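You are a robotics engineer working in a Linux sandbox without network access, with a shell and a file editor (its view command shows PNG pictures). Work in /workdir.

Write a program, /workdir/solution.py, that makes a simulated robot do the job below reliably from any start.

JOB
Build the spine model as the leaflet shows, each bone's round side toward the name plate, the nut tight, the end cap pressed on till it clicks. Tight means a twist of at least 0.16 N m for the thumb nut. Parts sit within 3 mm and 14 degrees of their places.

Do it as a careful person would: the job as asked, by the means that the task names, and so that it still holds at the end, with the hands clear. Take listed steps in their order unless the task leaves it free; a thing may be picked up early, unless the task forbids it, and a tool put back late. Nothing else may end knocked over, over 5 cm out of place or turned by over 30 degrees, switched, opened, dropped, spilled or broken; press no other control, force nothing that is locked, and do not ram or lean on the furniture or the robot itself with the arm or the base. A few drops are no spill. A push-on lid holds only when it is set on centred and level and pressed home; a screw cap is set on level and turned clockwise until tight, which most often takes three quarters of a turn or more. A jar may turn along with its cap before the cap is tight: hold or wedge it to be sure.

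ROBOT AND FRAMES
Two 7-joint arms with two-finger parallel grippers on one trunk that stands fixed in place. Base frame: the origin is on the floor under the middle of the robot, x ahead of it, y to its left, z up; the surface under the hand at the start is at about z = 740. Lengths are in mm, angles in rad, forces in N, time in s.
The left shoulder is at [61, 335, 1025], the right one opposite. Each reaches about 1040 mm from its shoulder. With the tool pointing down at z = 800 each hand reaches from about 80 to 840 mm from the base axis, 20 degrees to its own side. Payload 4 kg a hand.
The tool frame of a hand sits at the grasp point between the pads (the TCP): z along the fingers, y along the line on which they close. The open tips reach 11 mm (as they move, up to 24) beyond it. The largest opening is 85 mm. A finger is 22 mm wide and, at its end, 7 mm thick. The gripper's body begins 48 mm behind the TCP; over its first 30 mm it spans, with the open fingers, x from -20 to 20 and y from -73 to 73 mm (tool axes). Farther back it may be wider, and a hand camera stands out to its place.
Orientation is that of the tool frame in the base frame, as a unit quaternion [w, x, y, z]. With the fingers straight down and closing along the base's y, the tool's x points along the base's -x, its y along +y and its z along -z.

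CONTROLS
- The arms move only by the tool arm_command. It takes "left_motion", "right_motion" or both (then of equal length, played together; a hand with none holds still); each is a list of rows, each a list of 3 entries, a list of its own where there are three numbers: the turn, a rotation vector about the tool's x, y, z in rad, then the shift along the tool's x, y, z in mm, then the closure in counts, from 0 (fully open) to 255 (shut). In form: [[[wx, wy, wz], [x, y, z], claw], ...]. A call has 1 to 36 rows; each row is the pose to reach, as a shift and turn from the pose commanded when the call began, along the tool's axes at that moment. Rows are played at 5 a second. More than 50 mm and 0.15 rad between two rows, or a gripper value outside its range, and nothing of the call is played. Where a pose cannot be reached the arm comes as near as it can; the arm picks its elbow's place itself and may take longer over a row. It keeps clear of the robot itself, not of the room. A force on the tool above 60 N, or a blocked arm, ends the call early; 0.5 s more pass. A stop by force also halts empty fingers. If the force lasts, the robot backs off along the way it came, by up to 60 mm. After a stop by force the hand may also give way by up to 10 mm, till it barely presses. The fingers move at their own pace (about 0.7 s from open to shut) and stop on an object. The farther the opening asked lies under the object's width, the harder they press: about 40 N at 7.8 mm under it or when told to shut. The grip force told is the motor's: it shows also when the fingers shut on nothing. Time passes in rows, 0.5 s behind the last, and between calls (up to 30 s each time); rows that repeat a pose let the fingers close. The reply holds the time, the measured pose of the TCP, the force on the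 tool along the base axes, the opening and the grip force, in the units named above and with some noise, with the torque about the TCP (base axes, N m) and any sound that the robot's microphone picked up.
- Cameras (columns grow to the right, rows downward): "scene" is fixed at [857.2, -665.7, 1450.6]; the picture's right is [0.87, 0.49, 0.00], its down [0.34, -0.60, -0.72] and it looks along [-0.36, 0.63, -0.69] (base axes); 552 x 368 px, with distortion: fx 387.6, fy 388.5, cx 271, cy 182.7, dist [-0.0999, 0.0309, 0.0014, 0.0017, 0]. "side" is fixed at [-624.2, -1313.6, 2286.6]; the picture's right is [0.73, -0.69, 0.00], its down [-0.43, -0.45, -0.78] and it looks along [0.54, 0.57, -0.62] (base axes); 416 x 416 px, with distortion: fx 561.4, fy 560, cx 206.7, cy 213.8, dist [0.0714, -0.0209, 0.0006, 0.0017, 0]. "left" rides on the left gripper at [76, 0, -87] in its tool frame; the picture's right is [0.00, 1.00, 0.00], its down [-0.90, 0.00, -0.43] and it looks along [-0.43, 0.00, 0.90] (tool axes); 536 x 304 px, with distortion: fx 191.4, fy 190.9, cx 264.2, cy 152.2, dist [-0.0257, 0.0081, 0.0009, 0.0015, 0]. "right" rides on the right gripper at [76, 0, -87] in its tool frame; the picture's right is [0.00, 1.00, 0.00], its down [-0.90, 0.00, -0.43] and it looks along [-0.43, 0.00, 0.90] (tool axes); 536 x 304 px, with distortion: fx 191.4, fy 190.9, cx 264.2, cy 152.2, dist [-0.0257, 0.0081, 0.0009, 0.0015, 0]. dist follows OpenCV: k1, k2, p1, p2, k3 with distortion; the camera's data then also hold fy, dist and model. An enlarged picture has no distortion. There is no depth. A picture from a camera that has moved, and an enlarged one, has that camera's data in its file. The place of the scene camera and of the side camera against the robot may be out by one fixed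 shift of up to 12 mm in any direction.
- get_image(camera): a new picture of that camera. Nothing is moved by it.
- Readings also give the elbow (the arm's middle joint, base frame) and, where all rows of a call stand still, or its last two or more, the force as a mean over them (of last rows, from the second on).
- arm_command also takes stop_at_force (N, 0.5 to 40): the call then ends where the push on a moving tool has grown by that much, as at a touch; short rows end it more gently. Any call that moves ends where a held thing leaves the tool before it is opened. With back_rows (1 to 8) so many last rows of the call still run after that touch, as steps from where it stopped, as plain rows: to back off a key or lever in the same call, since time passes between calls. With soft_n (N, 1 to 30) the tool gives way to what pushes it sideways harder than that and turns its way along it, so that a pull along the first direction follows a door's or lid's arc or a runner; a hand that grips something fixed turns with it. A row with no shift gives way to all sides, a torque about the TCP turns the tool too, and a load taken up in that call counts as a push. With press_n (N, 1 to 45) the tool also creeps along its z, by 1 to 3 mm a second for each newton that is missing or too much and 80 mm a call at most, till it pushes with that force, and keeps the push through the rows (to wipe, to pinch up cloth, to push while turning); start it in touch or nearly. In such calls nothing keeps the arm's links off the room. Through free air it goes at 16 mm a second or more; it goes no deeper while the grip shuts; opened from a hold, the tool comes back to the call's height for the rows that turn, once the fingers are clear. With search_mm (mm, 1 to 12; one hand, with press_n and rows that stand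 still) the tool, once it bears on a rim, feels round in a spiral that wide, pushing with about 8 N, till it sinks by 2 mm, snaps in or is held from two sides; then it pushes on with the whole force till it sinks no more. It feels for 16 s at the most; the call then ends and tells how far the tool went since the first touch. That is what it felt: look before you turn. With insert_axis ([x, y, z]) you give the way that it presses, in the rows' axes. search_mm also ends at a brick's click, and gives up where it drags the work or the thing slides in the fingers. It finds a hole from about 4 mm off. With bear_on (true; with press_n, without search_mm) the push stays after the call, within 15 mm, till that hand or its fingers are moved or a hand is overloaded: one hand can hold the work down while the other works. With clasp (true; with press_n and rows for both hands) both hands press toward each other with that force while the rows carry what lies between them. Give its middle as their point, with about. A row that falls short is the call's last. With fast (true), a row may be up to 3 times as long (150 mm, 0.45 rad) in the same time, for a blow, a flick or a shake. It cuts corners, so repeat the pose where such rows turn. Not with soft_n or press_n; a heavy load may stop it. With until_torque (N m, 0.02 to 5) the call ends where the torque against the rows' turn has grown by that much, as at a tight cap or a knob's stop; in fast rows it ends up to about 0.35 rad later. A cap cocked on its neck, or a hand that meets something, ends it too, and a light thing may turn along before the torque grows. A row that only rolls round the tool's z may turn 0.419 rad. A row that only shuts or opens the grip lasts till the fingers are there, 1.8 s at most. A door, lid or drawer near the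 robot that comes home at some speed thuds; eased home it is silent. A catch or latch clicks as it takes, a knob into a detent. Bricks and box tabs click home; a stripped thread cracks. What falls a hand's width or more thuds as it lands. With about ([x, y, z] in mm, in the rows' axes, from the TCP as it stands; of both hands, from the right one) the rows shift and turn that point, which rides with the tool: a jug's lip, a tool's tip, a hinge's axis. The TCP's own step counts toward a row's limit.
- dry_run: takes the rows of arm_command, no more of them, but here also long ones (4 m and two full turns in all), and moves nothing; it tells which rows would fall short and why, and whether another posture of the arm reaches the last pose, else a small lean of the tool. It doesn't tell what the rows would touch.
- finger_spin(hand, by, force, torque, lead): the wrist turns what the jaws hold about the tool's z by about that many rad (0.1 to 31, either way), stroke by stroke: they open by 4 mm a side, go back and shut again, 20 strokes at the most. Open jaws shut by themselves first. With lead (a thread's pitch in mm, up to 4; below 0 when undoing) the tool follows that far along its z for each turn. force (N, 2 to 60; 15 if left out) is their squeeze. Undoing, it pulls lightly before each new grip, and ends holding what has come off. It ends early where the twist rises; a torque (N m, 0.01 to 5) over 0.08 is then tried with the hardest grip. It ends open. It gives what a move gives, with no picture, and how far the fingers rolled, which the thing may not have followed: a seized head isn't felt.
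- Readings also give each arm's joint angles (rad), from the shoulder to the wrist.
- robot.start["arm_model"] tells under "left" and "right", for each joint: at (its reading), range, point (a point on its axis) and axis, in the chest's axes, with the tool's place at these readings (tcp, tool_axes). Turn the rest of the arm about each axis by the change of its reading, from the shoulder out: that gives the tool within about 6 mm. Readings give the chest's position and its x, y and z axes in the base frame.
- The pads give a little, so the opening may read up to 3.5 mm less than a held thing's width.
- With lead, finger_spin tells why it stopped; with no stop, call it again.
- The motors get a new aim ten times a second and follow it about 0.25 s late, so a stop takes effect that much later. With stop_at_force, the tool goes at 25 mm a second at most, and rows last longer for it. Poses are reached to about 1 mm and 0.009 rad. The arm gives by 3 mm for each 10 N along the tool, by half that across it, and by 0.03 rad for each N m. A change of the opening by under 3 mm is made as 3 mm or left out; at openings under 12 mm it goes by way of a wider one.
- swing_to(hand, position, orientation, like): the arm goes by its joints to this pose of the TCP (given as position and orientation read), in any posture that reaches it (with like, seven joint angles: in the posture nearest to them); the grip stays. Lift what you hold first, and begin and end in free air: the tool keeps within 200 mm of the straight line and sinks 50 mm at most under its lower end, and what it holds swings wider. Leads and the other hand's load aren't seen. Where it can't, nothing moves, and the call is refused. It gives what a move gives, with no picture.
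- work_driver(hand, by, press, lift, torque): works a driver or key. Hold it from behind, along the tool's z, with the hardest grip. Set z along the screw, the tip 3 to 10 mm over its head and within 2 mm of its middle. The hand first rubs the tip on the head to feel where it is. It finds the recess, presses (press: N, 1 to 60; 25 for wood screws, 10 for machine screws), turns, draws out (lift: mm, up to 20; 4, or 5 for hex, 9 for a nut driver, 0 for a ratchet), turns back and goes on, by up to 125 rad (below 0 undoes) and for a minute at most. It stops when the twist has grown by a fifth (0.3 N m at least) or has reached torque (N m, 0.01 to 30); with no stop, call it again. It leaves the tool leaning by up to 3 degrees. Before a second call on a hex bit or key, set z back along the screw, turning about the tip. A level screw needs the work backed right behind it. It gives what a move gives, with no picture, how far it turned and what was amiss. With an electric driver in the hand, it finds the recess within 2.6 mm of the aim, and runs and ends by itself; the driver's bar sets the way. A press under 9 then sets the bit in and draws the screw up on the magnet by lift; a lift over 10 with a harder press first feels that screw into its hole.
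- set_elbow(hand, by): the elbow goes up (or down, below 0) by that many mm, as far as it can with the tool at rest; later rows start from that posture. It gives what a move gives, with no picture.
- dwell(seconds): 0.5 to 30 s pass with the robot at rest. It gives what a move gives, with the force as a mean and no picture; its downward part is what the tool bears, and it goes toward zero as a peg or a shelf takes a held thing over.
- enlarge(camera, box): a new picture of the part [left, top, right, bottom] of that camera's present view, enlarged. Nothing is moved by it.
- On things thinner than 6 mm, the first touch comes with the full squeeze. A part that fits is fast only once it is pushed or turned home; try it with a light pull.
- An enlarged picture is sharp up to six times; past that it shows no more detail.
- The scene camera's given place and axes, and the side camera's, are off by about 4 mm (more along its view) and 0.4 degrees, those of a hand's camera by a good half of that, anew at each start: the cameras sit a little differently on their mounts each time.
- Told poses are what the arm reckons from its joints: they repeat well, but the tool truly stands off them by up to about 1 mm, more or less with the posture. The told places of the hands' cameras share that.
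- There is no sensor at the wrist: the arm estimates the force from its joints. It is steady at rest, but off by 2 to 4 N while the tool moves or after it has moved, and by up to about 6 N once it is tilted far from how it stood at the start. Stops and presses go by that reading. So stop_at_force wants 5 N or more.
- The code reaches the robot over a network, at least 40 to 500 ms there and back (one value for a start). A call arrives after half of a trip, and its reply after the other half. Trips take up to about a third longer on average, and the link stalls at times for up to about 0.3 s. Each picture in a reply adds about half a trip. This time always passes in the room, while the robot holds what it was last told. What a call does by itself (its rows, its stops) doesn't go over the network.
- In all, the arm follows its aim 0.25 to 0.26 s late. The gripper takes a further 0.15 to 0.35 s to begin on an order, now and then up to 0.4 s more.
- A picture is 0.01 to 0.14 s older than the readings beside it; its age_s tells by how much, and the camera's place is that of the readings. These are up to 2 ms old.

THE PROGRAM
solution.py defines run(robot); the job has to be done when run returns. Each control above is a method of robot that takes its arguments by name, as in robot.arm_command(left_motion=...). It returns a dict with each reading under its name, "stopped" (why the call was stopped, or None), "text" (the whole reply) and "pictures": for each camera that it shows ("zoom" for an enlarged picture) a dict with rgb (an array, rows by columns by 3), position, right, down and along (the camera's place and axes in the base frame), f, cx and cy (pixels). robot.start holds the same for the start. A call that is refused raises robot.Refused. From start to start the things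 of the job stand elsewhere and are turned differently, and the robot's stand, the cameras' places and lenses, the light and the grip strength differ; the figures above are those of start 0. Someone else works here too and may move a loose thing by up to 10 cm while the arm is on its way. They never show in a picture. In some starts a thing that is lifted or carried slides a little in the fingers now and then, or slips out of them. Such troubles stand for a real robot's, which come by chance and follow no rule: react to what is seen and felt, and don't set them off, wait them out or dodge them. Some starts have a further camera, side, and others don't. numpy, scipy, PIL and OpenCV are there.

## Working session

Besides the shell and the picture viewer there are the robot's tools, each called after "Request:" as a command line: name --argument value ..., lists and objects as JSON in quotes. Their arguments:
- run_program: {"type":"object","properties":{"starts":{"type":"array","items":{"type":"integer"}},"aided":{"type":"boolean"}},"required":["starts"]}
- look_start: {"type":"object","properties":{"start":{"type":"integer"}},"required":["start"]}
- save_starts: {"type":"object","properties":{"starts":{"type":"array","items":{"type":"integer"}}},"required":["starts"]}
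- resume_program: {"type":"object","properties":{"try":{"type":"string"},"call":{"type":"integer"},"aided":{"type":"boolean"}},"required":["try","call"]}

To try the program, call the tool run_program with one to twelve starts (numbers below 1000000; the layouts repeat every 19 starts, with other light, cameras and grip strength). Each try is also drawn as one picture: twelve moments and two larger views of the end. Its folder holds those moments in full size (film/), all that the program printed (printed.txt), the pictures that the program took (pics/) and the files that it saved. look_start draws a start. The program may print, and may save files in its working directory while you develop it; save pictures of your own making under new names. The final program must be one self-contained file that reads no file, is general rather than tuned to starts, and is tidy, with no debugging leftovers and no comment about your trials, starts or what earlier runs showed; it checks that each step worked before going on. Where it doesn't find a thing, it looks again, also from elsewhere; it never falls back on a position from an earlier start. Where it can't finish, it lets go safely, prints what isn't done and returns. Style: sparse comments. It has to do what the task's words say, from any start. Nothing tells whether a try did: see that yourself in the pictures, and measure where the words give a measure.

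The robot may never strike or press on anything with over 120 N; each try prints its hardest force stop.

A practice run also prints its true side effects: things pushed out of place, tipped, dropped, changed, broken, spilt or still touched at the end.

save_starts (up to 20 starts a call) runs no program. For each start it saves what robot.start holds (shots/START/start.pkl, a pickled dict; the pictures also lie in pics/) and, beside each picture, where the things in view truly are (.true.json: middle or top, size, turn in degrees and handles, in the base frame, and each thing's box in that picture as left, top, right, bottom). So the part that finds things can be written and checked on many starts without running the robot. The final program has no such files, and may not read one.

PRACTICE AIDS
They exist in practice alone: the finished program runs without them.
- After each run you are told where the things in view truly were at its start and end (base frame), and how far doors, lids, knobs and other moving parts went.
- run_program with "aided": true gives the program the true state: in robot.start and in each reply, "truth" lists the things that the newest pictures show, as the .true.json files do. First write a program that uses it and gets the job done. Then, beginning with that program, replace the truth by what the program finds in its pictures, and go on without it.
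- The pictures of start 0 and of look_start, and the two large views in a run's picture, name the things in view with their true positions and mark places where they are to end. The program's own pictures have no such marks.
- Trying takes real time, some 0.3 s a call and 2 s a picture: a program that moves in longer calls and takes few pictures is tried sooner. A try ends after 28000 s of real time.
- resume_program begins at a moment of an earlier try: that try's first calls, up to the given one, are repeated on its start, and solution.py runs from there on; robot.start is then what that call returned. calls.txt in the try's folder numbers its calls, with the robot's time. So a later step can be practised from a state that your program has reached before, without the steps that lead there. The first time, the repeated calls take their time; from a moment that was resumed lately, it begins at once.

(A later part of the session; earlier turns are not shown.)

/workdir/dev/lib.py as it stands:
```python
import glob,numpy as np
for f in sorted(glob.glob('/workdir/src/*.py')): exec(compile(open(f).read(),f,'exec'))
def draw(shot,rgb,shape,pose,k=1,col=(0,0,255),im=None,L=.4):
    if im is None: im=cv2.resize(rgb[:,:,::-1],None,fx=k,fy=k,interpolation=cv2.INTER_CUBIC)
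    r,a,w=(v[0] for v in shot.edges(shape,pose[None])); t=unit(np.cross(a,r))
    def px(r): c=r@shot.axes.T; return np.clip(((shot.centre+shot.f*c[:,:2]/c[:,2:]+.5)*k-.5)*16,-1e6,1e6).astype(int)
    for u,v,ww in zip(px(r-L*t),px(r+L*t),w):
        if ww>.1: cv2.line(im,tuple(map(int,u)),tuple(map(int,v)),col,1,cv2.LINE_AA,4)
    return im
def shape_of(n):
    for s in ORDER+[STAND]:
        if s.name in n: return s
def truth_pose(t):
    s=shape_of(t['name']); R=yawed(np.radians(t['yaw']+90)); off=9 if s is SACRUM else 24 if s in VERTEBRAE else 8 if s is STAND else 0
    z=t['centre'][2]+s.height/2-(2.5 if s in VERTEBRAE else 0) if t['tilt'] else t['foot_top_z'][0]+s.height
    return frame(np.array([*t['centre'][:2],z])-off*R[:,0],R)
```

```bash
cd /workdir && cat src/g_grip* && cat dev/log.py dev/drop.py dev/rebuild.py dev/replay.py
```

```text
# ---------------------------------------------------------------- grips
# A grip is the tool's pose in the part's frame. The rod has to pass the hand, so most grips are slanted.

Grip = namedtuple("Grip", "tool width cost")
Plan = namedtuple("Plan", "cost arm thing grip posture aside")
PITCHES = np.radians([-15, 0, 15, 30, 45, 52, 58])
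PLAY, SQUEEZE = 10.0, 8.0


def grips(shape, pose):
    found = []
    up = UP if lean_of(pose) < 0.9 else pose[2, :3]
    for hold in shape.holds:
        across = yawed(hold.azimuth)[:, 1]
        askew = abs(pose[2, :3] @ across)
        if askew > 0.5:
            continue
        ahead = unit(np.cross(across, up))
        for pitch in PITCHES if hold.slants else PITCHES[:3]:
            R = np.array([ahead, across, np.cross(ahead, across)]).T @ slant(0, pitch)
            for share in (1, 0.6):
                depth, sin = share * hold.depth, abs(np.sin(pitch))
                from_edge = min(11, depth / (2 * sin + 1e-6))
                from_tip = (depth - from_edge * sin) / np.cos(pitch)
                tcp = hold.middle + R @ [np.sign(pitch) * (11 - from_edge), 0, from_tip - tip_reach(hold.width)]
                cost = abs(pitch - 0.3) + 2 * askew + 3 * (1 - share) + hold.cost
                found.append(Grip(frame(tcp, R), hold.width, cost))
    return found


def above(T):
    """The pose from which the fingers come down beside the part."""
    across = T[:3, 1]
    return shifted(T, 60 * unit(UP - across[2] * across))


def ahead_of(T):
    return unit((T[:3, 0] + T[:3, 2]) * [1, 1, 0])


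def picking_way(T):
    return [above(T), T, T]


def picking_hands(width):
    return [hand_spheres(w) for w in (width + PLAY, width + PLAY, width)]


def threading_way(T, drop, radius):
    """Two places to look at the rod from, the way down along it to T, and the way off."""
    over, ahead = shifted(T, (drop + 12) * UP), ahead_of(T)
    views = [shifted(over, side * np.cross(UP, ahead) - (radius + 25) * ahead) for side in (50, -50)]
    return [*views, over, shifted(T, drop / 2 * UP), T, T, T @ frame([0, 0, -55])]


def threading_hands(width):
    return [hand_spheres(width)] * 5 + [hand_spheres(width + PLAY)] * 2


class Chooser:
    """Chooses the hand and the grip for a part, and where to lay it if it has to be taken anew."""

    def __init__(self, planner, scene):
        self.planner, self.scene = planner, scene

    def threading(self, arm, thing, grip, start=None):
        """The cost, the way and the first posture for putting a part that is held so on the rod."""
        shape, seat, drop = thing.shape, self.scene.seat(thing.shape), self.scene.drop(thing.shape)
        ways = [threading_way(seat @ turn @ grip.tool, drop, shape.radius) for turn in turns(shape.turns)]
        costs, postures = self.planner.reach(arm, ways, self.scene.prisms(thing), threading_hands(grip.width), start)
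        best = np.argmin(costs)
        return costs[best] + 3 * max(0, -ways[best][0][2, 0]), ways[best], postures[best]

    def viewing(self, plan):
        """Two places near the grip to look at the part from, the first posture and the opening."""
        T, prisms = plan.thing.pose @ plan.grip.tool, self.scene.prisms(plan.thing)
        across, ahead, here = T[:3, 1], ahead_of(T), np.zeros(3)
        pairs = [(28 * across, -28 * across), (50 * across, here), (-50 * across, here),
                 (-45 * ahead, here), (45 * ahead, here), (here, here)]
        ways = [[shifted(above(T), d) for d in pair] + picking_way(T) for pair in pairs]
        options = []
        for extra, width in ((0, OPEN), (0.7, plan.grip.width + PLAY)):
            hands = [hand_spheres(width)] * 2 + picking_hands(plan.grip.width)
            costs, postures = self.planner.reach(plan.arm, ways, prisms, hands)
            costs += extra + np.array([0, 0.6, 0.6, 0.9, 0.9, 4])
            options += [(cost, way[:2], posture, width) for cost, way, posture in zip(costs, ways, postures)]
        return min(options, key=lambda option: option[0])[1:]

    def pickings(self, thing, pose, offered, arms):
        """Plans for taking the part from this pose with one of these grips, the best first."""
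        plans, prisms = [], self.scene.prisms(thing)
        for width in {grip.width for grip in offered}:
            alike = [grip for grip in offered if grip.width == width]
            ways = [picking_way(pose @ grip.tool) for grip in alike]
            for arm in arms:
                costs, postures = self.planner.reach(arm, ways, prisms, picking_hands(width))
                plans += [Plan(cost + grip.cost, arm, thing, grip, posture, None)
                          for cost, grip, posture in zip(costs, alike, postures) if np.isfinite(cost)]
        return sorted(plans, key=lambda plan: plan.cost)

    def direct(self, thing, pose, arms):
        """The best plan that takes the part from this pose straight to the rod, if there is one."""
        seat, prisms, best = self.scene.seat(thing.shape), self.scene.prisms(thing), None

        def passes_rod(grip):
            poses = seat @ turns(min(thing.shape.turns, 4)) @ grip.tool
            return grip.tool[2, 2] < -0.4 and hand_room(poses, hand_spheres(grip.width), prisms).min(1).max() > LEAST_ROOM

        plans = self.pickings(thing, pose, list(filter(passes_rod, grips(thing.shape, pose))), arms)
        for tried, plan in enumerate(plans[:40]):
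            if best and (tried > 8 or plan.cost + 0.8 > best.cost):
                break
            cost = plan.cost + 0.5 * self.threading(plan.arm, thing, plan.grip, plan.posture)[0]
            if cost < (best.cost if best else np.inf):
                best = plan._replace(cost=cost)
        return best

    def laying(self, arm, thing, grip, poses):
        """The costs and first postures for laying the part down in these poses."""
        ways = [picking_way(pose @ grip.tool) for pose in poses]
        return self.planner.reach(arm, ways, self.scene.prisms(thing), picking_hands(grip.width))

    def laying_place(self, arm, thing, grip, wished):
        """The wished pose or, failing that, any other in which the part can be laid down, and the posture."""
        leans = (0, np.pi / 2, np.pi) if lean_of(thing.pose) > 1 else (0,)
        choices = [[frame(spot) @ turn @ thing.shape.resting(rot([0, lean, 0])) for turn in turns(12)]
                   for lean in leans for spot in self.scene.free_spots(thing)[:8]]
        for poses in choices if wished is None else [[wished]] + choices:
            costs, postures = self.laying(arm, thing, grip, poses)
            if np.isfinite(costs.min()):
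                return poses[np.argmin(costs)], postures[np.argmin(costs)]
        raise Trouble(f"there is no place to lay the {thing.shape.name} down")

    def by_regrip(self, thing, arms):
        """A plan that lays the part down where and how it is easier to take."""
        shape = thing.shape
        plans = self.pickings(thing, thing.pose, grips(shape, thing.pose), arms)
        spots = self.scene.free_spots(thing)[:8]
        for lean in (0, np.pi / 2) if lean_of(thing.pose) > 1 else (0,):
            for spot in spots if plans else []:
                poses = [frame(spot) @ turn @ shape.resting(rot([0, lean, 0])) for turn in turns(12)]
                options = []
                for plan in plans[:6] + plans[6::len(plans) // 10 + 1]:
                    costs, postures = self.laying(plan.arm, thing, plan.grip, poses)
                    costs += 0.4 * np.abs(postures - plan.posture).max(1)
                    options += [(plan.cost + cost, k, plan) for k, cost in enumerate(costs) if np.isfinite(cost)]
                tested = set()
                for cost, k, plan in sorted(options, key=lambda option: option[0]):
                    if k not in tested and self.direct(thing, poses[k], self.planner.arms):
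                        return plan._replace(cost=cost, aside=poses[k])
                    tested.add(k)
        return None

    def only_to_look(self, thing, arms):
        """A plan with a grip in the air, which brings a hand near enough for a good look."""
        poses = [frame(thing.middle + 40 * UP, slant(k * np.pi / 4, pitch)) for k in range(8) for pitch in (0.3, 0.7)]
        plans = self.pickings(thing, thing.pose, [Grip(inv(thing.pose) @ T, 50.0, 0) for T in poses], arms)
        return plans[0] if plans else None

    def choose(self, things, arms, roughly=False):
        ways = [lambda thing, arms: self.direct(thing, thing.pose, arms), self.by_regrip] + [self.only_to_look] * roughly
        for make in ways:
            plans = list(filter(None, (make(thing, arms) for thing in things)))
            if plans:
                return min(plans, key=lambda plan: plan.cost + plan.thing.failures + lean_of(plan.thing.pose))
        raise Trouble(f"no hand can take the {things[0].shape.name} from where it lies")




# ---- development log
import pickle as _pk, time as _time, os as _os, traceback as _tb
_LOG={'calls':[],'shots':[],'fits':[],'events':[]}; _S={'lines':[]}
_print=print
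def print(*a,**k): _S['lines'].append(' '.join(map(str,a))+'\n')
def _say(*a):
    print(f"[{_S['job'].link.now['t']:.0f}|{_S['n']}]",*a,flush=True)
def _r(v,k=1): return '('+' '.join(f'{x+0:g}' for x in np.round(np.asarray(v,float).ravel(),k))+')'
class _Robot:
    def __init__(s,r): s._r=r; s.start=r.start; s.Refused=r.Refused
    def __getattr__(s,name):
        def call(**k):
            _S['n']+=1
            try: out=getattr(s._r,name)(**k)
            except s.Refused as e:
                n=_S['job'].link.now; _LOG['events'].append(('refused',name,k,{x:n[x] for x in n if 'joint' in x},str(e))); raise
            if name=='swing_to':
                n=_S['job'].link.now; _LOG['events'].append(('swung',name,k,{x:n[x] for x in n if 'joint' in x},out[k['hand']+'_joint angles'],out['t']-n['t']))
            _S['reply']=out
            if name!='enlarge': _LOG['calls'].append((_S['n'],name,{a:(np.array([[*r[0],*r[1],r[2]] for r in b[-1:]],np.float32) if 'motion' in a else b) for a,b in k.items()},{a:b for a,b in out.items() if a not in('pictures','text','truth','arm_model')}))
            if name!='enlarge':
                if out.get('stopped') and 'as much as was asked' not in out['stopped']: _say('STOP',name,out['stopped'][:150])
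                if out.get('heard'): _say('HEARD',out['heard'])
                if name=='finger_spin': _say('spin',out.get('fingers rolled'),out[k['hand']+'_position'])
            return out
        return call
_shot_init=Shot.__init__
def _init(s,picture,eye,distance):
    _shot_init(s,picture,eye,distance); s.id=len(_LOG['shots'])
    _LOG['shots'].append(dict(n=_S['n'],pic={k:v for k,v in picture.items() if k!='rgb'},eye=eye,dist=distance,truth=_S['reply'].get('truth')))
Shot.__init__=_init
_fit=fit
def fit(shots,shape,seeds,spread,tries=1500):
    r=_fit(shots,shape,seeds,spread,tries); who=__import__('sys')._getframe(1).f_code.co_name
    if who not in('sightings',):
        s0=np.reshape(seeds,(-1,4,4))[0]
        _LOG['fits'].append(dict(who=who,shots=[s.id for s in shots],shape=shape.name,seeds=np.array(seeds) if np.size(seeds)<200 else s0,spread=spread,pose=r.pose,score=r.score,snug=r.snug,stack=len(_S['job'].scene.stack)))
        if who!='find_stand' or shape is not STAND: _say(f"  {who[:9]} {shape.name[:6]} {r.score:.2f}/{r.snug:.2f} d",_r((r.pose-s0)[:3,3]),_r(np.degrees(rotvec(r.pose[:3,:3]@s0[:3,:3].T)),0),'#',shots[0].id)
    return r
def _wrap(cls,name,before=None,after=None):
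    f=getattr(cls,name)
    def g(s,*a,**k):
        if before: before(s,*a)
        r=f(s,*a,**k)
        if after: after(s,r,*a)
        return r
    setattr(cls,name,g)
def _pick(s,p): _say('PICK',p.thing.shape.name,p.arm.name,'pitch',round(np.degrees(np.arccos(-p.grip.tool[2,2]))),'w',round(p.grip.width,1),'at',_r(p.thing.middle),'lean',round(np.degrees(lean_of(p.thing.pose))),'ASIDE' if p.aside is not None else '')
_wrap(Job,'pick',_pick,lambda s,r,p:_say('  held',p.arm.width,p.arm.read('gripper_force')))
_wrap(Job,'lower',None,lambda s,r,arm,seated,drop,*a:_say('  lowered',r,_r((arm.pose-seated)[:3,3]),'F',_r(arm.read('contact_force')),'w',arm.width,'rod',_r(s.scene.stand[:2,3])))
_wrap(Job,'survey',None,lambda s,r:_say('SURVEY #%d stand'%len(_LOG['shots']),_r(s.scene.stand[:3,3]),_r(np.degrees(yaw_of(s.scene.stand))),' '.join(t.shape.name[:3]+_r(t.middle[:2],0)+('L%d'%np.degrees(lean_of(t.pose)))*int(lean_of(t.pose)>.5) for t in s.scene.loose)))
def _feel(s,r,T,*a):
    if r: _say('  touch',_r((s.pose-T)[:3,3]),_r(s.read('contact_force')))
_wrap(Arm,'feel',None,_feel)
def _move(s,r,T,*a):
    if not r and not s.is_at(T) and abs((s.pose-T)[2,3])<2: _say('SHORT',_r((s.pose-T)[:3,3]),_r(rotvec(s.pose[:3,:3]@T[:3,:3].T),3),'F',_r(s.read('contact_force')),'q',_r(s.joints,2))
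_wrap(Arm,'move',None,_move)
_wrap(Arm,'press',None,lambda s,r,f:_say('pressed',f,_r(s.pose[:3,3]),_r(s.read('contact_force'))))
_ji=Job.__init__
def _jinit(s,robot): _S['job']=s; _ji(s,robot)
Job.__init__=_jinit
_run=run
def run(robot):
    _S['n']=0; t0=_time.process_time(); _LOG['truth']=robot.start.get('truth')
    try: _run(_Robot(robot))
    except Exception: print(_tb.format_exc()); _print(_tb.format_exc()[-600:])
    finally:
        _LOG['end']=_S['reply'].get('truth'); _pk.dump(_LOG,open('log.pk','wb')); open('log.txt','w').write(''.join(_S['lines']))
        _print('calls',_S['n'],'cpu',round(_time.process_time()-t0),'troubles',sum('Trouble' in l for l in _S['lines']),'|',_S['lines'][-1][:200])


# ---- drop experiment
def truth_pose(t,s):
    R=yawed(np.radians(t['yaw']+90)); off=9 if s is SACRUM else 24 if s in VERTEBRAE else 0
    return frame(np.array([*t['centre'][:2],t['foot_top_z'][0]+s.height])-off*R[:,0],R)
def _run(robot):
    job=Job(robot); sc=job.scene
    for arm in job.arms:
        arm.move(shifted(arm.pose, max(0, SURVEY_Z - arm.pose[2, 3]) * UP)); arm.resting = arm.joints
    job.survey()
    live=[t for t in sc.loose if t.shape in [SACRUM,*VERTEBRAE,NUT,CAP]]; res={}; odd=[]
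    for k in range(44):
        if not live: break
        t=live[0]; live=live[1:]
        try:
            gs=[g for g in grips(t.shape,t.pose) if -g.tool[2,2]<.9 and g.tool[2,0]>0] 
            plan=job.chooser.pickings(t,t.pose,gs,job.arms)[0]; arm=plan.arm
            job.pick(plan)
            far=Thing(t.shape,shifted(t.pose,[500-t.pose[0,3],0,0])); spots=sc.free_spots(far)[:3]; h=RANDOM.choice([80,150,230,300])
            c,q,T=min(((c[0],q[0],T) for s in spots for turn in turns(6) for T in [frame([*s[:2],arm.pose[2,3]-60+h],turn[:3,:3]@arm.pose[:3,:3])] for c,q in [job.planner.reach(arm,[[T]],sc.prisms(),[arm.hand])]),key=lambda x:x[0])
            job.travel(arm,q,T)
            v=RANDOM.normal(size=3)*[8,8,0]
            arm.claw=claw_for(min(85,plan.grip.width+25)); job.held=None; arm.load=arm.load[:0]
            arm.move(shifted(T,v*4),norm(v)+.1,rest=6)
            job.rest(arm)
        except (Trouble,IndexError,ValueError) as e:
            _say('exp trouble',t.shape.name,e); h=0
            if job.held: job.let_go()
        tr=[x for c in('scene','left','right') for x in robot.get_image(camera=c)['truth'] if t.shape.name in x['name']][:1]
        if t in sc.loose: sc.loose.remove(t)
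        if not tr: res.setdefault(t.shape.name[:3],[]).append(f'{h}:lost'); continue
        x=tr[0]; res.setdefault(t.shape.name[:3],[]).append(f"{h}:{x['tilt']}")
        t.pose=truth_pose(x,t.shape); sc.loose.append(t)
        if x['tilt']<8 and h: live.append(t)
        elif x['tilt']>25:
            c=np.array(x['centre']); t.pose=frame(c+30*UP); odd.append((t,x))
    _print(res)
    _LOG['odd']=[]
    for t,x in odd:
        c=np.array(x['centre']); ids=[]
        for az,tilt in ((None,.15),(0,.6),(1.6,.6),(-1.6,.6)):
            ways=[[frame(c,slant(a,tilt))@frame([-35,0,-85])] for a in (np.arange(8)*.785 if az is None else (az,az+.4,az-.4))]
            try:
                arm,way=job.enter([(a,ways,0) for a in job.arms],OPEN); ids.append(arm.look(c,2*t.shape.radius+45).id)
            except Trouble: pass
        _LOG['odd'].append((x,ids)); _print(x['name'][:6],x['centre'],x['size'],x['yaw'],x['tilt'],ids)
    job.survey()
    _LOG['final']=[x for c in('scene','left','right') for x in robot.get_image(camera=c)['truth']]
from replay import *
from fake import FakeRobot
def rig():
    link=Link(FakeRobot(0)); arms=[Arm(link,'left'),Arm(link,'right')]; pl=Planner(arms)
    for a in arms:
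        c,q=pl.reach(a,[[frame([330,a.side*340,1100],slant(np.pi,0))]],[prism(frame(),(0,0),2500,50)],[hand_spheres(85)]); link.now[a.name+'_joint angles']=q[0]; a.resting=q[0]
    return link,arms,pl
def scene_of(r,n):
    sc=Scene(); F=r.log['fits']
    sc.board=[f for f in F if f['shape']=='board'][1]['pose']; sc.leaflet=[f for f in F if f['shape']=='leaflet'][0]['pose']
    sc.stand=[f for f in F if f['shape']=='stand' and len(f['shots'])>3][0]['pose']; sc.stack=ORDER[:n]
    return sc
def why(pl,sc,thing,pose=None):
    pose=thing.pose if pose is None else pose
    P=sc.prisms(thing); from collections import Counter; C=Counter(); best=[]
    for g in grips(thing.shape,pose):
        T=pose@g.tool; way=picking_way(T); hands=picking_hands(g.width)
        rooms=np.array([[hand_room(W[None],h,[p]).min() for p in P] for W,h in zip(way,hands)]).min(0)
        pitch=round(np.degrees(np.arccos(min(1,-T[2,2]))))
        if rooms.min()<LEAST_ROOM: C['hand',int(rooms.argmin())]+=1; continue
        for a in pl.arms:
            _,q=a.postures(way[0][None])
            if not len(q): C['noIK',a.name]+=1; continue
            q2,ok=a.solve(T,q,5); ok&=a.slack(q2)>0
            if not ok.any(): C['noIK2',a.name]+=1; continue
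            h=hands[0][hands[0][:,3]>15]
            cl=np.minimum(pl.clearance(a,q,P,h),pl.clearance(a,q2,P,h))[ok]; i=cl.argmax()
            c,r=a.spheres(np.array([q[ok][i],q2[ok][i]]),h); m=np.array([free_room(c,r,[p]).min(0) for p in P])
            best.append((round(float(cl[i]),1),a.name,pitch,round(np.degrees(yaw_of(T))),tuple(map(int,np.unravel_index(m.argmin(),m.shape))),round(float(a.slack(q2[ok][i])),2)))
    print(len(P),'prisms',dict(C)); print(sorted(best,reverse=True)[:8])
from lib import *
import pickle,json,os
from data import grid
class Run:
    def __init__(s,pre):
        s.dir=sorted(glob.glob(f'/workdir/runs/{pre}*'))[-1]; s.log=pickle.load(open(s.dir+'/log.pk','rb'))
        s.files=sorted(glob.glob(s.dir+'/pics/*_zoom.png'),key=lambda f:int(os.path.basename(f).split('_')[0]))
    def rgb(s,i): return cv2.imread(s.files[i])[:,:,::-1].copy()
    def shot(s,i):
        d=s.log['shots'][i]; sh=Shot(dict(d['pic'],rgb=s.rgb(i)),d['eye'],d['dist']); sh.rgb=s.rgb(i); sh.id=i; return sh
    def shape(s,f):
        return rod_shape(ROD_LENGTH-sum(x.height for x in ORDER[:f['stack']])) if f['shape']=='rod' else {x.name:x for x in ORDER+[STAND,BOARD,LEAFLET,PADS]}[f['shape']]
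    def pics(s,f,pose=None):
        return [cv2.resize(draw(sh,sh.rgb,s.shape(f),f['pose'] if pose is None else pose),(536,304)) for sh in map(s.shot,f['shots'][:2])]
```

```bash
cd /workdir && cat src/h_job* && cat dev/t17.py dev/t13.py dev/tr.sh
```

```text
# ---------------------------------------------------------------- the job

SURVEY_Z, TOUCH, TWIST, PATIENCE = 1105.0, 7.0, 0.22, 30
DOWNWARD = slant(np.pi, 0)


class Job:
    def __init__(self, robot):
        self.link = Link(robot)
        self.arms = [Arm(self.link, name) for name in ("left", "right")]
        self.planner, self.scene = Planner(self.arms), Scene()
        self.chooser = Chooser(self.planner, self.scene)
        self.held, self.surveys, self.misses = None, 0, 0
        self.knows_table, self.knows_rod = False, True
        self.tight = self.clicked = False

    @property
    def holding(self):
        return self.held is not None and self.held.arm.holds(self.held.grip.width)

    def travel(self, arm, posture, T):
        self.rest(self.planner.other(arm))
        self.planner.travel(arm, posture, T, self.scene.prisms())

    def rest(self, arm):
        if np.abs(arm.joints - arm.resting).max() > 0.05:
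            self.planner.travel(arm, arm.resting, None, self.scene.prisms())

    def enter(self, options, width):
        """Of the options (arm, ways, their costs), goes to the start of the best way."""
        found = []
        for arm, ways, extras in options:
            costs, postures = self.planner.reach(arm, ways, self.scene.prisms(), [hand_spheres(width)] * len(ways[0]))
            found += [(cost, arm, way, posture) for cost, way, posture in zip(costs + extras, ways, postures)]
        cost, arm, way, posture = min(found, key=lambda option: option[0])
        if not np.isfinite(cost):
            raise Trouble("the place is out of reach")
        self.travel(arm, posture, way[0])
        arm.set_width(width)
        arm.go(way[0])
        return arm, way

    def survey(self):
        """Looks over the whole table with both hands, each time from somewhat other places."""
        wide, near = [], []
        shift = RANDOM.uniform([-80, -70, 0], [0, 70, 0]) * (self.surveys > 0)
        self.surveys += 1
        for arm, y in zip(self.arms, (190, -320)):
            for x in (615, 400):
                self.enter([(arm, [[frame(shift + [x, y, SURVEY_Z], DOWNWARD)]], 0)], OPEN)
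                arm.calibrate()
                wide.append(arm.look([680, 0.8 * y, TABLE_Z], 520))
                near += [arm.look([x + dx, y + dy, TABLE_Z], 240) for dx in (-65, 120) for dy in (-150, 150)]
            self.enter([(arm, [[frame([330, 340 * arm.side, SURVEY_Z], DOWNWARD)]], 0)], OPEN)
            arm.resting = arm.joints
        self.scene.find_stand(wide, near)
        self.scene.find_parts(near)
        self.knows_table = True

    def inspect(self, plan):
        arm, thing = plan.arm, plan.thing
        views, posture, width = self.chooser.viewing(plan)
        self.travel(arm, posture, views[0])
        arm.set_width(width)
        return self.scene.measure(thing, arm.looks(views, thing.middle, 2 * thing.shape.radius + 45))

    def fetch(self, shape):
        things = [thing for thing in self.scene.loose if thing.shape is shape]
        if not things:
            self.knows_table = self.knows_rod = False
            raise Trouble(f"the {shape.name} is not to be seen")
        thing, patience = min(things, key=lambda thing: thing.failures), 3
        try:
            plan = self.chooser.choose(things, self.arms, roughly=True)
            thing = plan.thing
            if not self.inspect(plan):
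                patience = 1
                raise Trouble(f"the {shape.name} is not where it was seen")
            self.pick(self.chooser.choose([thing], self.arms))
        except Trouble:
            thing.failures += 1
            if thing.failures >= patience:
                self.scene.mirages.append(thing)
                self.knows_table = False
            raise

    def pick(self, plan):
        arm, thing, grip = plan.arm, plan.thing, plan.grip
        shape, T = thing.shape, thing.pose @ grip.tool
        arm.set_width(grip.width + PLAY)
        self.travel(arm, plan.posture, above(T))
        try:
            arm.feel(T, TOUCH + 1, 10)
            if apart(arm.pose, T)[0] > 2.5:
                raise Trouble(f"the fingers met something beside the {shape.name}")
            seen = fit([arm.look(thing.middle, 2 * shape.radius + 25)], shape, thing.pose, [2, 2, 0.5, 0, 0, 0.04])
            if not seen.plausible or apart(seen.pose, thing.pose)[0] > 4:
                raise Trouble(f"the {shape.name} is not between the fingers")
            arm.set_width(grip.width - SQUEEZE)
            if not arm.holds(grip.width):
                raise Trouble(f"the fingers did not close properly on the {shape.name}")
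        except Trouble:
            arm.set_width(grip.width + PLAY)
            arm.go(above(T))
            raise
        self.held, self.misses = plan, 0
        self.scene.loose = [other for other in self.scene.loose if other is not thing]
        arm.load = np.c_[apply(inv(grip.tool), shape.balls[:, :3]), shape.balls[:, 3]]
        arm.go(above(T), 25)

    def let_go(self):
        arm, grip = self.held.arm, self.held.grip
        self.held, arm.load = None, arm.load[:0]
        arm.move(shifted(arm.aim, (arm.pose - arm.aim)[2, 3] * UP))
        arm.set_width(grip.width + PLAY)

    def lay_down(self):
        _, arm, thing, grip, _, aside = self.held
        pose, posture = self.chooser.laying_place(arm, thing, grip, aside)
        T = pose @ grip.tool
        self.travel(arm, posture, above(T))
        arm.feel(shifted(T, -3 * UP), TOUCH, 13)
        thing.pose = pose
        self.scene.loose.append(thing)
        self.let_go()
        arm.go(above(T))

    def find_rod(self, arm, views):
        scene = self.scene
        if self.tight:
            mark, pose = NUT, shifted(scene.stand, scene.stack_height * UP)
        else:
            mark, pose = rod_shape(ROD_LENGTH - scene.stack_height), scene.tip
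        rod = fit(arm.looks(views, pose[:3, 3] - 10 * UP, 70), mark, pose, [2.5, 2.5, 0.6, 0, 0, 0])
        if rod.score < 0.22 and rod.snug < 0.54:
            self.knows_table = False
            raise Trouble("the rod is not where it was seen")
        scene.stand = shifted(scene.stand, (rod.pose - pose)[:3, 3] * [1, 1, 0])

    def in_hand(self, arm, shape, tool):
        """The grip as it really is."""
        pose = arm.pose @ inv(tool)
        shots = [arm.look(apply(pose, shape.middle), 2 * shape.radius + 25)]
        firm = fit(shots, shape, pose, [1.5, 1.5, 0.5, 0, 0, 0.05 * (shape.turns < 3)])
        free = fit(shots, shape, pose, [3, 3, 2, 0.12, 0.12, 0.08 * (shape.turns < 3)])
        found = free if free.snug > firm.snug + 0.08 else firm
        if not found.plausible:
            raise Trouble(f"the {shape.name} does not sit in the fingers as it should")
        return inv(found.pose) @ arm.pose

    def lower(self, arm, seated, drop):
        """Slides the part down the rod; drop is how far over its seat it meets the tip."""
        def height():
            return arm.pose[2, 3] - seated[2, 3]

        arm.move(shifted(seated, (drop + 4) * UP))
        if drop > 25:
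            arm.move(shifted(seated, (drop - 10) * UP), 2, stop_at_force=TOUCH - 1)
            if height() > drop - 4:
                return False
        for wiggle in (0, 0, 0.05, -0.05):
            aim = frame(seated[:3, 3], yawed(wiggle) @ seated[:3, :3])
            if wiggle:
                arm.move(shifted(aim, (height() + 3) * UP))
            if self.holding:
                arm.feel(shifted(aim, -4 * UP), TOUCH + 60 * abs(wiggle), 11)
            if height() < 4 or not self.holding:
                break
        return height() < 4 and self.holding

    def withdraw(self, arm, over):
        """Draws the part up off the rod again. Tells whether it came free."""
        for _ in range(3):
            if self.holding and arm.pose[2, 3] < over[2, 3] - 6:
                arm.move(over, 8, stop_at_force=TOUCH + 2)
        return self.holding and arm.pose[2, 3] > over[2, 3] - 6

    def mount(self):
        _, arm, thing, grip, _, _ = self.held
        shape, scene = thing.shape, self.scene
        self.misses += 1
        cost, way, posture = self.chooser.threading(arm, thing, grip)
        if not np.isfinite(cost):
            raise Trouble(f"the {shape.name} cannot go on the rod as it is held")
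        self.travel(arm, posture, way[0])
        self.find_rod(arm, way[:2])
        seat = frame(scene.seat(shape)[:3, 3], (way[4] @ inv(grip.tool))[:3, :3])
        seated, drop = seat @ self.in_hand(arm, shape, grip.tool), scene.drop(shape)
        over = shifted(seated, (drop + 12) * UP)
        arm.go(over)
        self.link.heard = ""
        felt = self.lower(arm, seated, drop)
        if not felt and self.withdraw(arm, over):
            raise Trouble(f"the {shape.name} did not go down the rod")
        self.let_go()
        arm.move(arm.aim @ frame([0, 0, -55]))
        if not felt:
            self.knows_table = self.knows_rod = False
            raise Trouble(f"the {shape.name} was lost at the rod")
        seen = fit([arm.look(apply(seat, shape.middle), 2 * shape.radius + 35)], shape, seat, [1, 1, 1, 0, 0, 0.04])
        if seen.score < 0.25 or apart(seen.pose, seat)[0] > 3:
            self.knows_rod = False
            raise Trouble(f"the {shape.name} is not to be seen in its place")
        scene.stack.append(shape)

    def check_rod(self):
        """Looks whether the next part is on the rod after all, and takes it again if it hangs there."""
        scene = self.scene
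        shape = ORDER[len(scene.stack)]
        seat, drop = scene.seat(shape), scene.drop(shape)
        perches = [seat, shifted(seat, max(0, drop - THREAD_LENGTH) * UP), shifted(seat, drop * UP)]
        for perch in perches[:3 if drop > THREAD_LENGTH + 3 else 1]:
            ways = [[frame(perch[:3, 3], slant(k * np.pi / 6 + turn, 0.9)) @ frame([-15, 0, -100]) for turn in (0, 0.4)]
                    for k in range(12)]
            arm, way = self.enter([(arm, ways, 0) for arm in self.arms], OPEN)
            shots = arm.looks(way, apply(perch, shape.middle), 2 * shape.radius + 55)
            seeds = perch @ turns(shape.turns if perch is seat else 36)
            seen = fit(shots, shape, seeds, [2, 2, 2.5, 0.02, 0.02, 0.05])
            if seen.score > SURE and apart(seen.pose, seat)[0] < 4:
                scene.stack.append(shape)
                break
            if seen.score > SURE:
                self.pick(self.chooser.choose([Thing(shape, seen.pose)], self.arms))
                break
        self.knows_rod = True

    def doubt_top(self):
        self.scene.stack.pop()
        self.knows_table = self.knows_rod = False

    def tighten(self):
        scene, options = self.scene, []
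        home = shifted(scene.stand, scene.stack_height * UP)
        centre = home[:3, 3] + (tip_reach(NUT.holds[0].width) - NUT.height - 1) * UP
        for arm in self.arms:
            back = unit((arm.points[1] - centre) * [1, 1, 0])
            ways = [[frame(centre + d, turn[:3, :3] @ DOWNWARD) for d in (55 * back + 30 * UP, 20 * back + 22 * UP, 0)]
                    for turn in turns(12)]
            options.append((arm, ways, 0))
        arm, way = self.enter(options, OPEN)

        def measure(poses):
            shots = []
            for pose in poses:
                arm.go(frame(pose[:3, 3], plumb(arm.aim)))
                if pose is not way[1]:
                    shots.append(arm.look(home[:3, 3], 60))
            nut = fit(shots, NUT, [home, scene.seat(NUT)], [2, 2, 2, 0, 0, 0])
            if nut.score < SURE:
                self.doubt_top()
                raise Trouble("the thumb nut is not to be seen on the rod")
            return nut.pose[:3, 3]

        centre[:2] = measure(way)[:2]
        stopped = None
        for _ in range(6):
            stopped = arm.spin(centre, 4 * np.pi, TWIST)
            if stopped:
                arm.spin(centre, 0.7, 1.4 * TWIST)
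                break
        arm.set_width(OPEN)
        gap = measure(way[::-1])[2] - home[2, 3]
        if "twist" not in str(stopped) or gap > 2.5:
            raise Trouble("the thumb nut is not tight yet")
        self.tight = True

    def press_cap(self):
        top = self.scene.seat(CAP)[:3, 3]
        leans = np.repeat([0, 0.1, 0.2, 0.3], 12)
        poses = [frame(top, slant(k * np.pi / 6, lean)) @ frame([0, 0, -tip_reach(0)]) for k, lean in enumerate(leans)]
        ways = [[shifted(T, 20 * UP), shifted(T, 6 * UP)] for T in poses]
        arm, way = self.enter([(arm, ways, 15 * leans) for arm in self.arms], 0)
        try:
            arm.move(shifted(way[1], -14 * UP), 2, stop_at_force=TOUCH - 1)
            if arm.pose[2, 3] < way[1][2, 3] - 11.5:
                self.doubt_top()
                raise Trouble("the end cap is not to be felt")
            for force in (15, 25, 35, 45, 45):
                arm.press(force)
                if "snap" in self.link.heard or "click" in self.link.heard:
                    self.clicked = True
                    return
            raise Trouble("the end cap did not click")
        finally:
            arm.aim = arm.pose
            arm.go(way[0])

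    def step(self):
        stack = self.scene.stack
        if self.held and not self.holding:
            print(f"The {self.held.thing.shape.name} slipped out of the fingers.")
            self.knows_table = False
            self.knows_rod &= norm((self.held.arm.pose - self.scene.stand)[:2, 3]) > 60
            self.let_go()
        elif self.held and self.held.aside is None and self.knows_table and self.misses < 3:
            self.mount()
        elif self.held:
            self.lay_down()
        elif not self.knows_table:
            self.survey()
        elif not self.knows_rod:
            self.check_rod()
        elif NUT in stack and not self.tight:
            self.tighten()
        elif CAP in stack:
            self.press_cap()
        else:
            self.fetch(ORDER[len(stack)])

    def build(self):
        for arm in self.arms:
            arm.move(shifted(arm.pose, max(0, SURVEY_Z - arm.pose[2, 3]) * UP))
            arm.resting = arm.joints
        steps, reached = 0, 0
        while not self.clicked and steps < PATIENCE:
            steps += 1
            try:
                self.step()
            except Trouble as why:
                print(f"Trouble: {why}.")
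                self.planner.whim = min(self.planner.whim + 0.7, 3)
            if len(self.scene.stack) > reached:
                steps, reached, self.planner.whim = 0, len(self.scene.stack), 0

    def finish(self):
        for action in (lambda: self.held and self.lay_down(), *(lambda a=arm: self.rest(a) for arm in self.arms)):
            try:
                action()
            except Trouble as why:
                print(f"Trouble: {why}.")
        left = [shape.name for shape in ORDER[len(self.scene.stack):]]
        if left:
            print("Not on the rod:", ", ".join(left))
        if not self.tight:
            print("The thumb nut is not tight.")
        print("The spine model is built." if self.clicked else "The end cap has not clicked.")


def run(robot):
    job = Job(robot)
    job.build()
    job.finish()
from replay import *
a,b=Run('032_start74'),Run('032_start63')
def flank(a,b,r,count):
    a,b=np.array(a,float),np.array(b,float); along=unit(b-a); out=r*unit(np.cross([1,0,0],along))
    return np.array([[a+k*(b-a),along,out,[1,0,-.6],[-1,0,-.6]] for k in np.linspace(0,1,count)])
def make(p):
    x,y1,z1,y2,z2,r,fa,fb,fx,c1,cr1,c2,cr2=p
    return Shape('s',[rim(oval(18.2, 25.5), -0.7, 2), rim(oblong(4.3, 4.3), 0, 4, hole=True),
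     mirrored(peg([3.7, 29, -18], [3.8, 38, -14.4], (13.8, 13.4), 4)),
     mirrored(peg([22.2, 15.2, -7.9], [28.2, 17, -2.2], (4.4, 4.4), 3)),
     mirrored(flank([x,y1,z1],[x,y2,z2],r,16)),rim(oval(fa,fb)+[fx,0],-59,2,-1),
     peg([c1,0,-20],[c2,0,-48],(cr1,cr2),6,False,face=0)],height=59.5,core=(17,32,31))
p=np.array([4,41,-17,18,-51,8,14,22,2,22,11,14,8.])
sets=[[a.shot(i) for i in (41,42,43,44)],[b.shot(i) for i in (29,30,31)]]; P=pickle.load(open('/tmp/sac.pk','rb'))
def sc(p,P): S=make(p); return sum(match(s,S,q[None])[0] for s,q in zip(sets,P))
for it in range(5):
    P=[fit(s,make(p),q,[1.5,1.5,1.5,.04,.04,.04],2000).pose for s,q in zip(sets,P)]; best=sc(p,P)
    for k in range(500):
        q=p+RANDOM.normal(size=len(p))*(RANDOM.random(len(p))<.3)*(2.5 if it<3 else 1); v=sc(q,P)
        if v>best: p,best=q,v
    print(round(best,3),p.round(1))
S=make(p); ims=[]
for sh,q in zip(sets,P):
    print('up',q[2,:3].round(3),q[:3,3].round(1)); ims+=[cv2.resize(draw(s,s.rgb,S,q,2,L=.8)[66:-66,196:-196],(480,340)) for s in sh[:3]]
grid(ims,3,'pics/p.png'); pickle.dump(P,open('/tmp/sac2.pk','wb'))
from rebuild import *
link,arms,pl=rig()
r=Run('031_start60'); sc=scene_of(r,12); print(sc.leaflet[:3,3],sc.board[:3,3])
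t=Thing(COLLAR,frame([799,-19,758])); sc.loose=[t,Thing(NUT,frame([774,-66,762])),Thing(CAP,frame([720,-77,765]))]
why(pl,sc,t)
r=Run('031_start67'); sc=scene_of(r,13); print(sc.leaflet[:3,3],sc.board[:3,3])
t=Thing(NUT,frame([699,-159,762])); sc.loose=[t,Thing(CAP,frame([759,-203,765]))]
why(pl,sc,t)
r=Run('031_start61'); sc=scene_of(r,14); print(sc.leaflet[:3,3],sc.board[:3,3])
t=Thing(CAP,frame([721,-163,765])); sc.loose=[t]
why(pl,sc,t)
#!/bin/bash
# troubles of tries, each with the pick before it
for d in /workdir/runs/$1*; do echo "== $(basename $d)"; awk '/PICK/{p=$0;next} /Trouble|slipped|HEARD.*(thud|crack)|STOP (arm|swing)|check_ro|Traceback/{if(p&&!/spin|pressed|snap/)print p;p="";print}' $d/log.txt | sed 's/-tipped vertebra//; s/; the commanded pose is now the measured one//; s/stopped in row//' | grep -v "^Trouble.*held thing" | cut -c1-${2:-125} | uniq -c | sed 's/^ *1 //'; done
```

```bash
cd /workdir && cat dev/t11.py dev/t12.py dev/t6.py dev/ed.py dev/lib.py dev/t9.py; dev/py dev/t9.py 2>&1 | tail -40
```

```text
from replay import *
import sys
ims=[]
for pre in sys.argv[1:]:
    r=Run(pre); out={}
    for f in r.log['fits']:
        if 'vertebra' in f['shape'] and f['who'] in('pick','in_hand','mount','measure') and (f['who']=='measure' or np.max(f['spread'][3:5])==0):
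            sh=[r.shot(i) for i in f['shots']]
            g=fit(sh,r.shape(f),f['seeds'],f['spread'])
            out.setdefault(f['who'],[]).append(f"{f['shape'][0]}{f['score']*100:.0f}>{g.score*100:.0f}({apart(g.pose,f['pose'])[0]:.1f})")
            if g.score<.3 and len(ims)<6 and (f['who'],f['shape']) not in [k for k,_ in ims]: ims.append(((f['who'],f['shape']),r.pics(f,g.pose)[0]))
    for k,v in out.items(): print(pre[-2:],k,' '.join(v)[:200])
if ims: grid([i for _,i in ims],2,'pics/p.png')
from replay import *
import sys
res={}
for pre in sys.argv[1:]:
    r=Run(pre)
    for f in r.log['fits']:
        if f['who'] in('pick','in_hand','mount') and np.max(f['spread'][3:5])==0:
            sh=[r.shot(i) for i in f['shots']]; s=r.shape(f)
            g=fit(sh,s,f['seeds'],f['spread'],500)
            a=RANDOM.uniform(0,6.3); seed=np.reshape(f['seeds'],(4,4))
            b=fit(sh,s,shifted(seed,14*np.array([np.cos(a),np.sin(a),0]) if f['who']!='mount' else (s.height+9)*UP),f['spread'],500)
            k='vert' if 'vert' in s.name else s.name[:7]
            res.setdefault((f['who'],k),[]).append([g.score,g.snug,sh[0].outline_match(s,g.pose[None])[0],b.score,b.snug,sh[0].outline_match(s,b.pose[None])[0]])
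for k in sorted(res):
    v=np.array(res[k]); print(k,len(v),'true min (score snug outline)',v[:,:3].min(0).round(2),'2nd',np.sort(v[:,:3],0)[1].round(2),'false max',v[:,3:].max(0).round(2),'med',np.median(v[:,3:],0).round(2))
# first survey of each run against the truth of its layout
from replay import *
from fake import truth,true_scene
import sys,time
for pre in sys.argv[1:]:
    r=Run(pre); n=int(r.dir.split('start')[-1])%19; t0=time.time()
    sh=[r.shot(i) for i in range(22)]; sh=[s for s in sh if s.scale<3]
    wide=sh[::5]; near=[s for s in sh if s not in wide]
    sc=Scene(); sc.find_stand(wide,near); T=true_scene(n)
    seen=[]; f=sc.sightings
    def rec(shot,shapes):
        for s in f(shot,shapes): seen.append(s); yield s
    sc.sightings=rec; sc.find_parts(near)
    out=[]
    for s in dict.fromkeys(ORDER):
        ts=[t for t in T.loose if t.shape is s]
        good=[max([v for v,x in seen if x.shape is s and norm(x.middle-t.middle)<10],default=0) for t in ts]
        bad=max([(v,*map(int,x.middle),int(np.degrees(lean_of(x.pose)))) for v,x in seen if x.shape is s and all(norm(x.middle-t.middle)>=10 for t in ts) and all(norm(x.middle-t.middle)>t.shape.radius for t in T.loose if t.shape.radius>s.radius)],default=(0,0,0))
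        got=sum(any(x.shape is s and norm(x.middle-t.middle)<10 for x in sc.loose) for t in ts)
        out.append(f"{s.name[:3]} {min(good):.2f}/{bad[0]:.2f}"+('' if got==len(ts) else ' MISS')+(str(bad[1:]) if bad[0]>min(good)-.1 else ''))
    print(n,'stand',(sc.stand-T.stand)[:2,3].round(1),np.degrees(yaw_of(sc.stand)).round(1),' '.join(out),f'{time.time()-t0:.0f}s')
def sub(p,a,b,n=None):
    p=p if '/' in p else [f for f in __import__('glob').glob(f'/workdir/src/{p}_*.py')][0]
    s=open(p).read(); assert a in s,(p,a); assert n or s.count(a)==1,('many',p,a); open(p,'w').write(s.replace(a,b))
import glob,numpy as np
for f in sorted(glob.glob('/workdir/src/*.py')): exec(compile(open(f).read(),f,'exec'))
def draw(shot,rgb,shape,pose,k=1,col=(0,0,255),im=None,L=.4):
    if im is None: im=cv2.resize(rgb[:,:,::-1],None,fx=k,fy=k,interpolation=cv2.INTER_CUBIC)
    r,a,w=(v[0] for v in shot.edges(shape,pose[None])); t=unit(np.cross(a,r))
    def px(r): c=r@shot.axes.T; return np.clip(((shot.centre+shot.f*c[:,:2]/c[:,2:]+.5)*k-.5)*16,-1e6,1e6).astype(int)
    for u,v,ww in zip(px(r-L*t),px(r+L*t),w):
        if ww>.1: cv2.line(im,tuple(map(int,u)),tuple(map(int,v)),col,1,cv2.LINE_AA,4)
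    return im
def shape_of(n):
    for s in ORDER+[STAND]:
        if s.name in n: return s
def truth_pose(t):
    s=shape_of(t['name']); R=yawed(np.radians(t['yaw']+90)); off=9 if s is SACRUM else 24 if s in VERTEBRAE else 8 if s is STAND else 0
    z=t['centre'][2]+s.height/2-(2.5 if s in VERTEBRAE else 0) if t['tilt'] else t['foot_top_z'][0]+s.height
    return frame(np.array([*t['centre'][:2],z])-off*R[:,0],R)
from replay import *
import re
for d in sorted(glob.glob('runs/02[06]*')+glob.glob('runs/03[1-9]*')):
    if not os.path.exists(d+'/log.pk'): continue
    log=pickle.load(open(d+'/log.pk','rb')); L=open(d+'/log.txt').read().split('\n')
    calls={c[0]:c for c in log.get('calls',[])}
    for i,l in enumerate(L):
        m=re.match(r'\[\d+\|(\d+)\] STOP (\w+).*\((\w+) hand\): the held',l)
        if m:
            pick=[x for x in L[:i] if 'PICK' in x][-1]; name=pick.split()[2][:3]
            c=calls.get(int(m[1])); p=c[3][m[3]+'_position'] if c else None
            sv=[x for x in L[i:] if 'SURVEY' in x][:1]
            print(d[-2:],name,re.search(r'pitch \d+',pick)[0],re.search(r'at \(.*\)',pick)[0],m[2][:5],p,re.findall(name+r'\([^)]*\)L?\d*',sv[0])[:3] if sv and name!='dis' else '')
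t9 sac pitch 45 at (677.2 -186.7 778.7) arm_c None ['sac(684 -232)']
t9 dis pitch 52 at (571.8 -277.1 753.5) swing None 
t9 dis pitch 52 at (395.8 -98.2 744.5) arm_c None 
38 red pitch 15 at (711.4 189.1 761.5) arm_c [718.4, 170.6, 834.2] ['red(708 195)']
38 yel pitch 52 at (751.8 -263.8 761.5) arm_c [721.5, -259.2, 833.2] ['yel(746 -267)']
60 pur pitch 30 at (691.4 236.9 761.5) swing [592.9, 153.1, 943.4] ['pur(615 154)']
64 dis pitch 52 at (424 77.9 744.5) swing [492.8, 114.5, 1058.7] 
67 dis pitch 30 at (627.9 -531.7 744.5) arm_c [627.6, -535.2, 826.2] 
67 dis pitch 15 at (494.7 -108.5 750.2) arm_c [552.1, -184.1, 1074.4] 
67 dis pitch 15 at (577 -279.3 753.5) swing [543.0, -110.5, 1048.6] 
67 thu pitch 30 at (728.4 -130.1 755.5) arm_c [727.9, -135.4, 837.2] ['thu(700 -157)L177']
69 sac pitch 45 at (676.5 -86.6 778.7) arm_c [556.7, 23.0, 853.8] ['sac(382 194)']
69 blu pitch 30 at (399.5 334.2 752.5) swing [453.2, 348.7, 891.6] ['blu(314 363)']
69 dis pitch 30 at (564.4 -231.8 753.5) arm_c [563.9, -236.0, 835.6] 
69 dis pitch 30 at (561.4 -227.1 753.5) swing [567.8, -135.2, 926.9] 
71 dis pitch 52 at (535.5 -344.4 753.5) swing [477.1, -63.6, 1070.2] 
73 dis pitch 30 at (565.2 -148.1 753.5) arm_c [499.1, 19.3, 1073.6] 
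```

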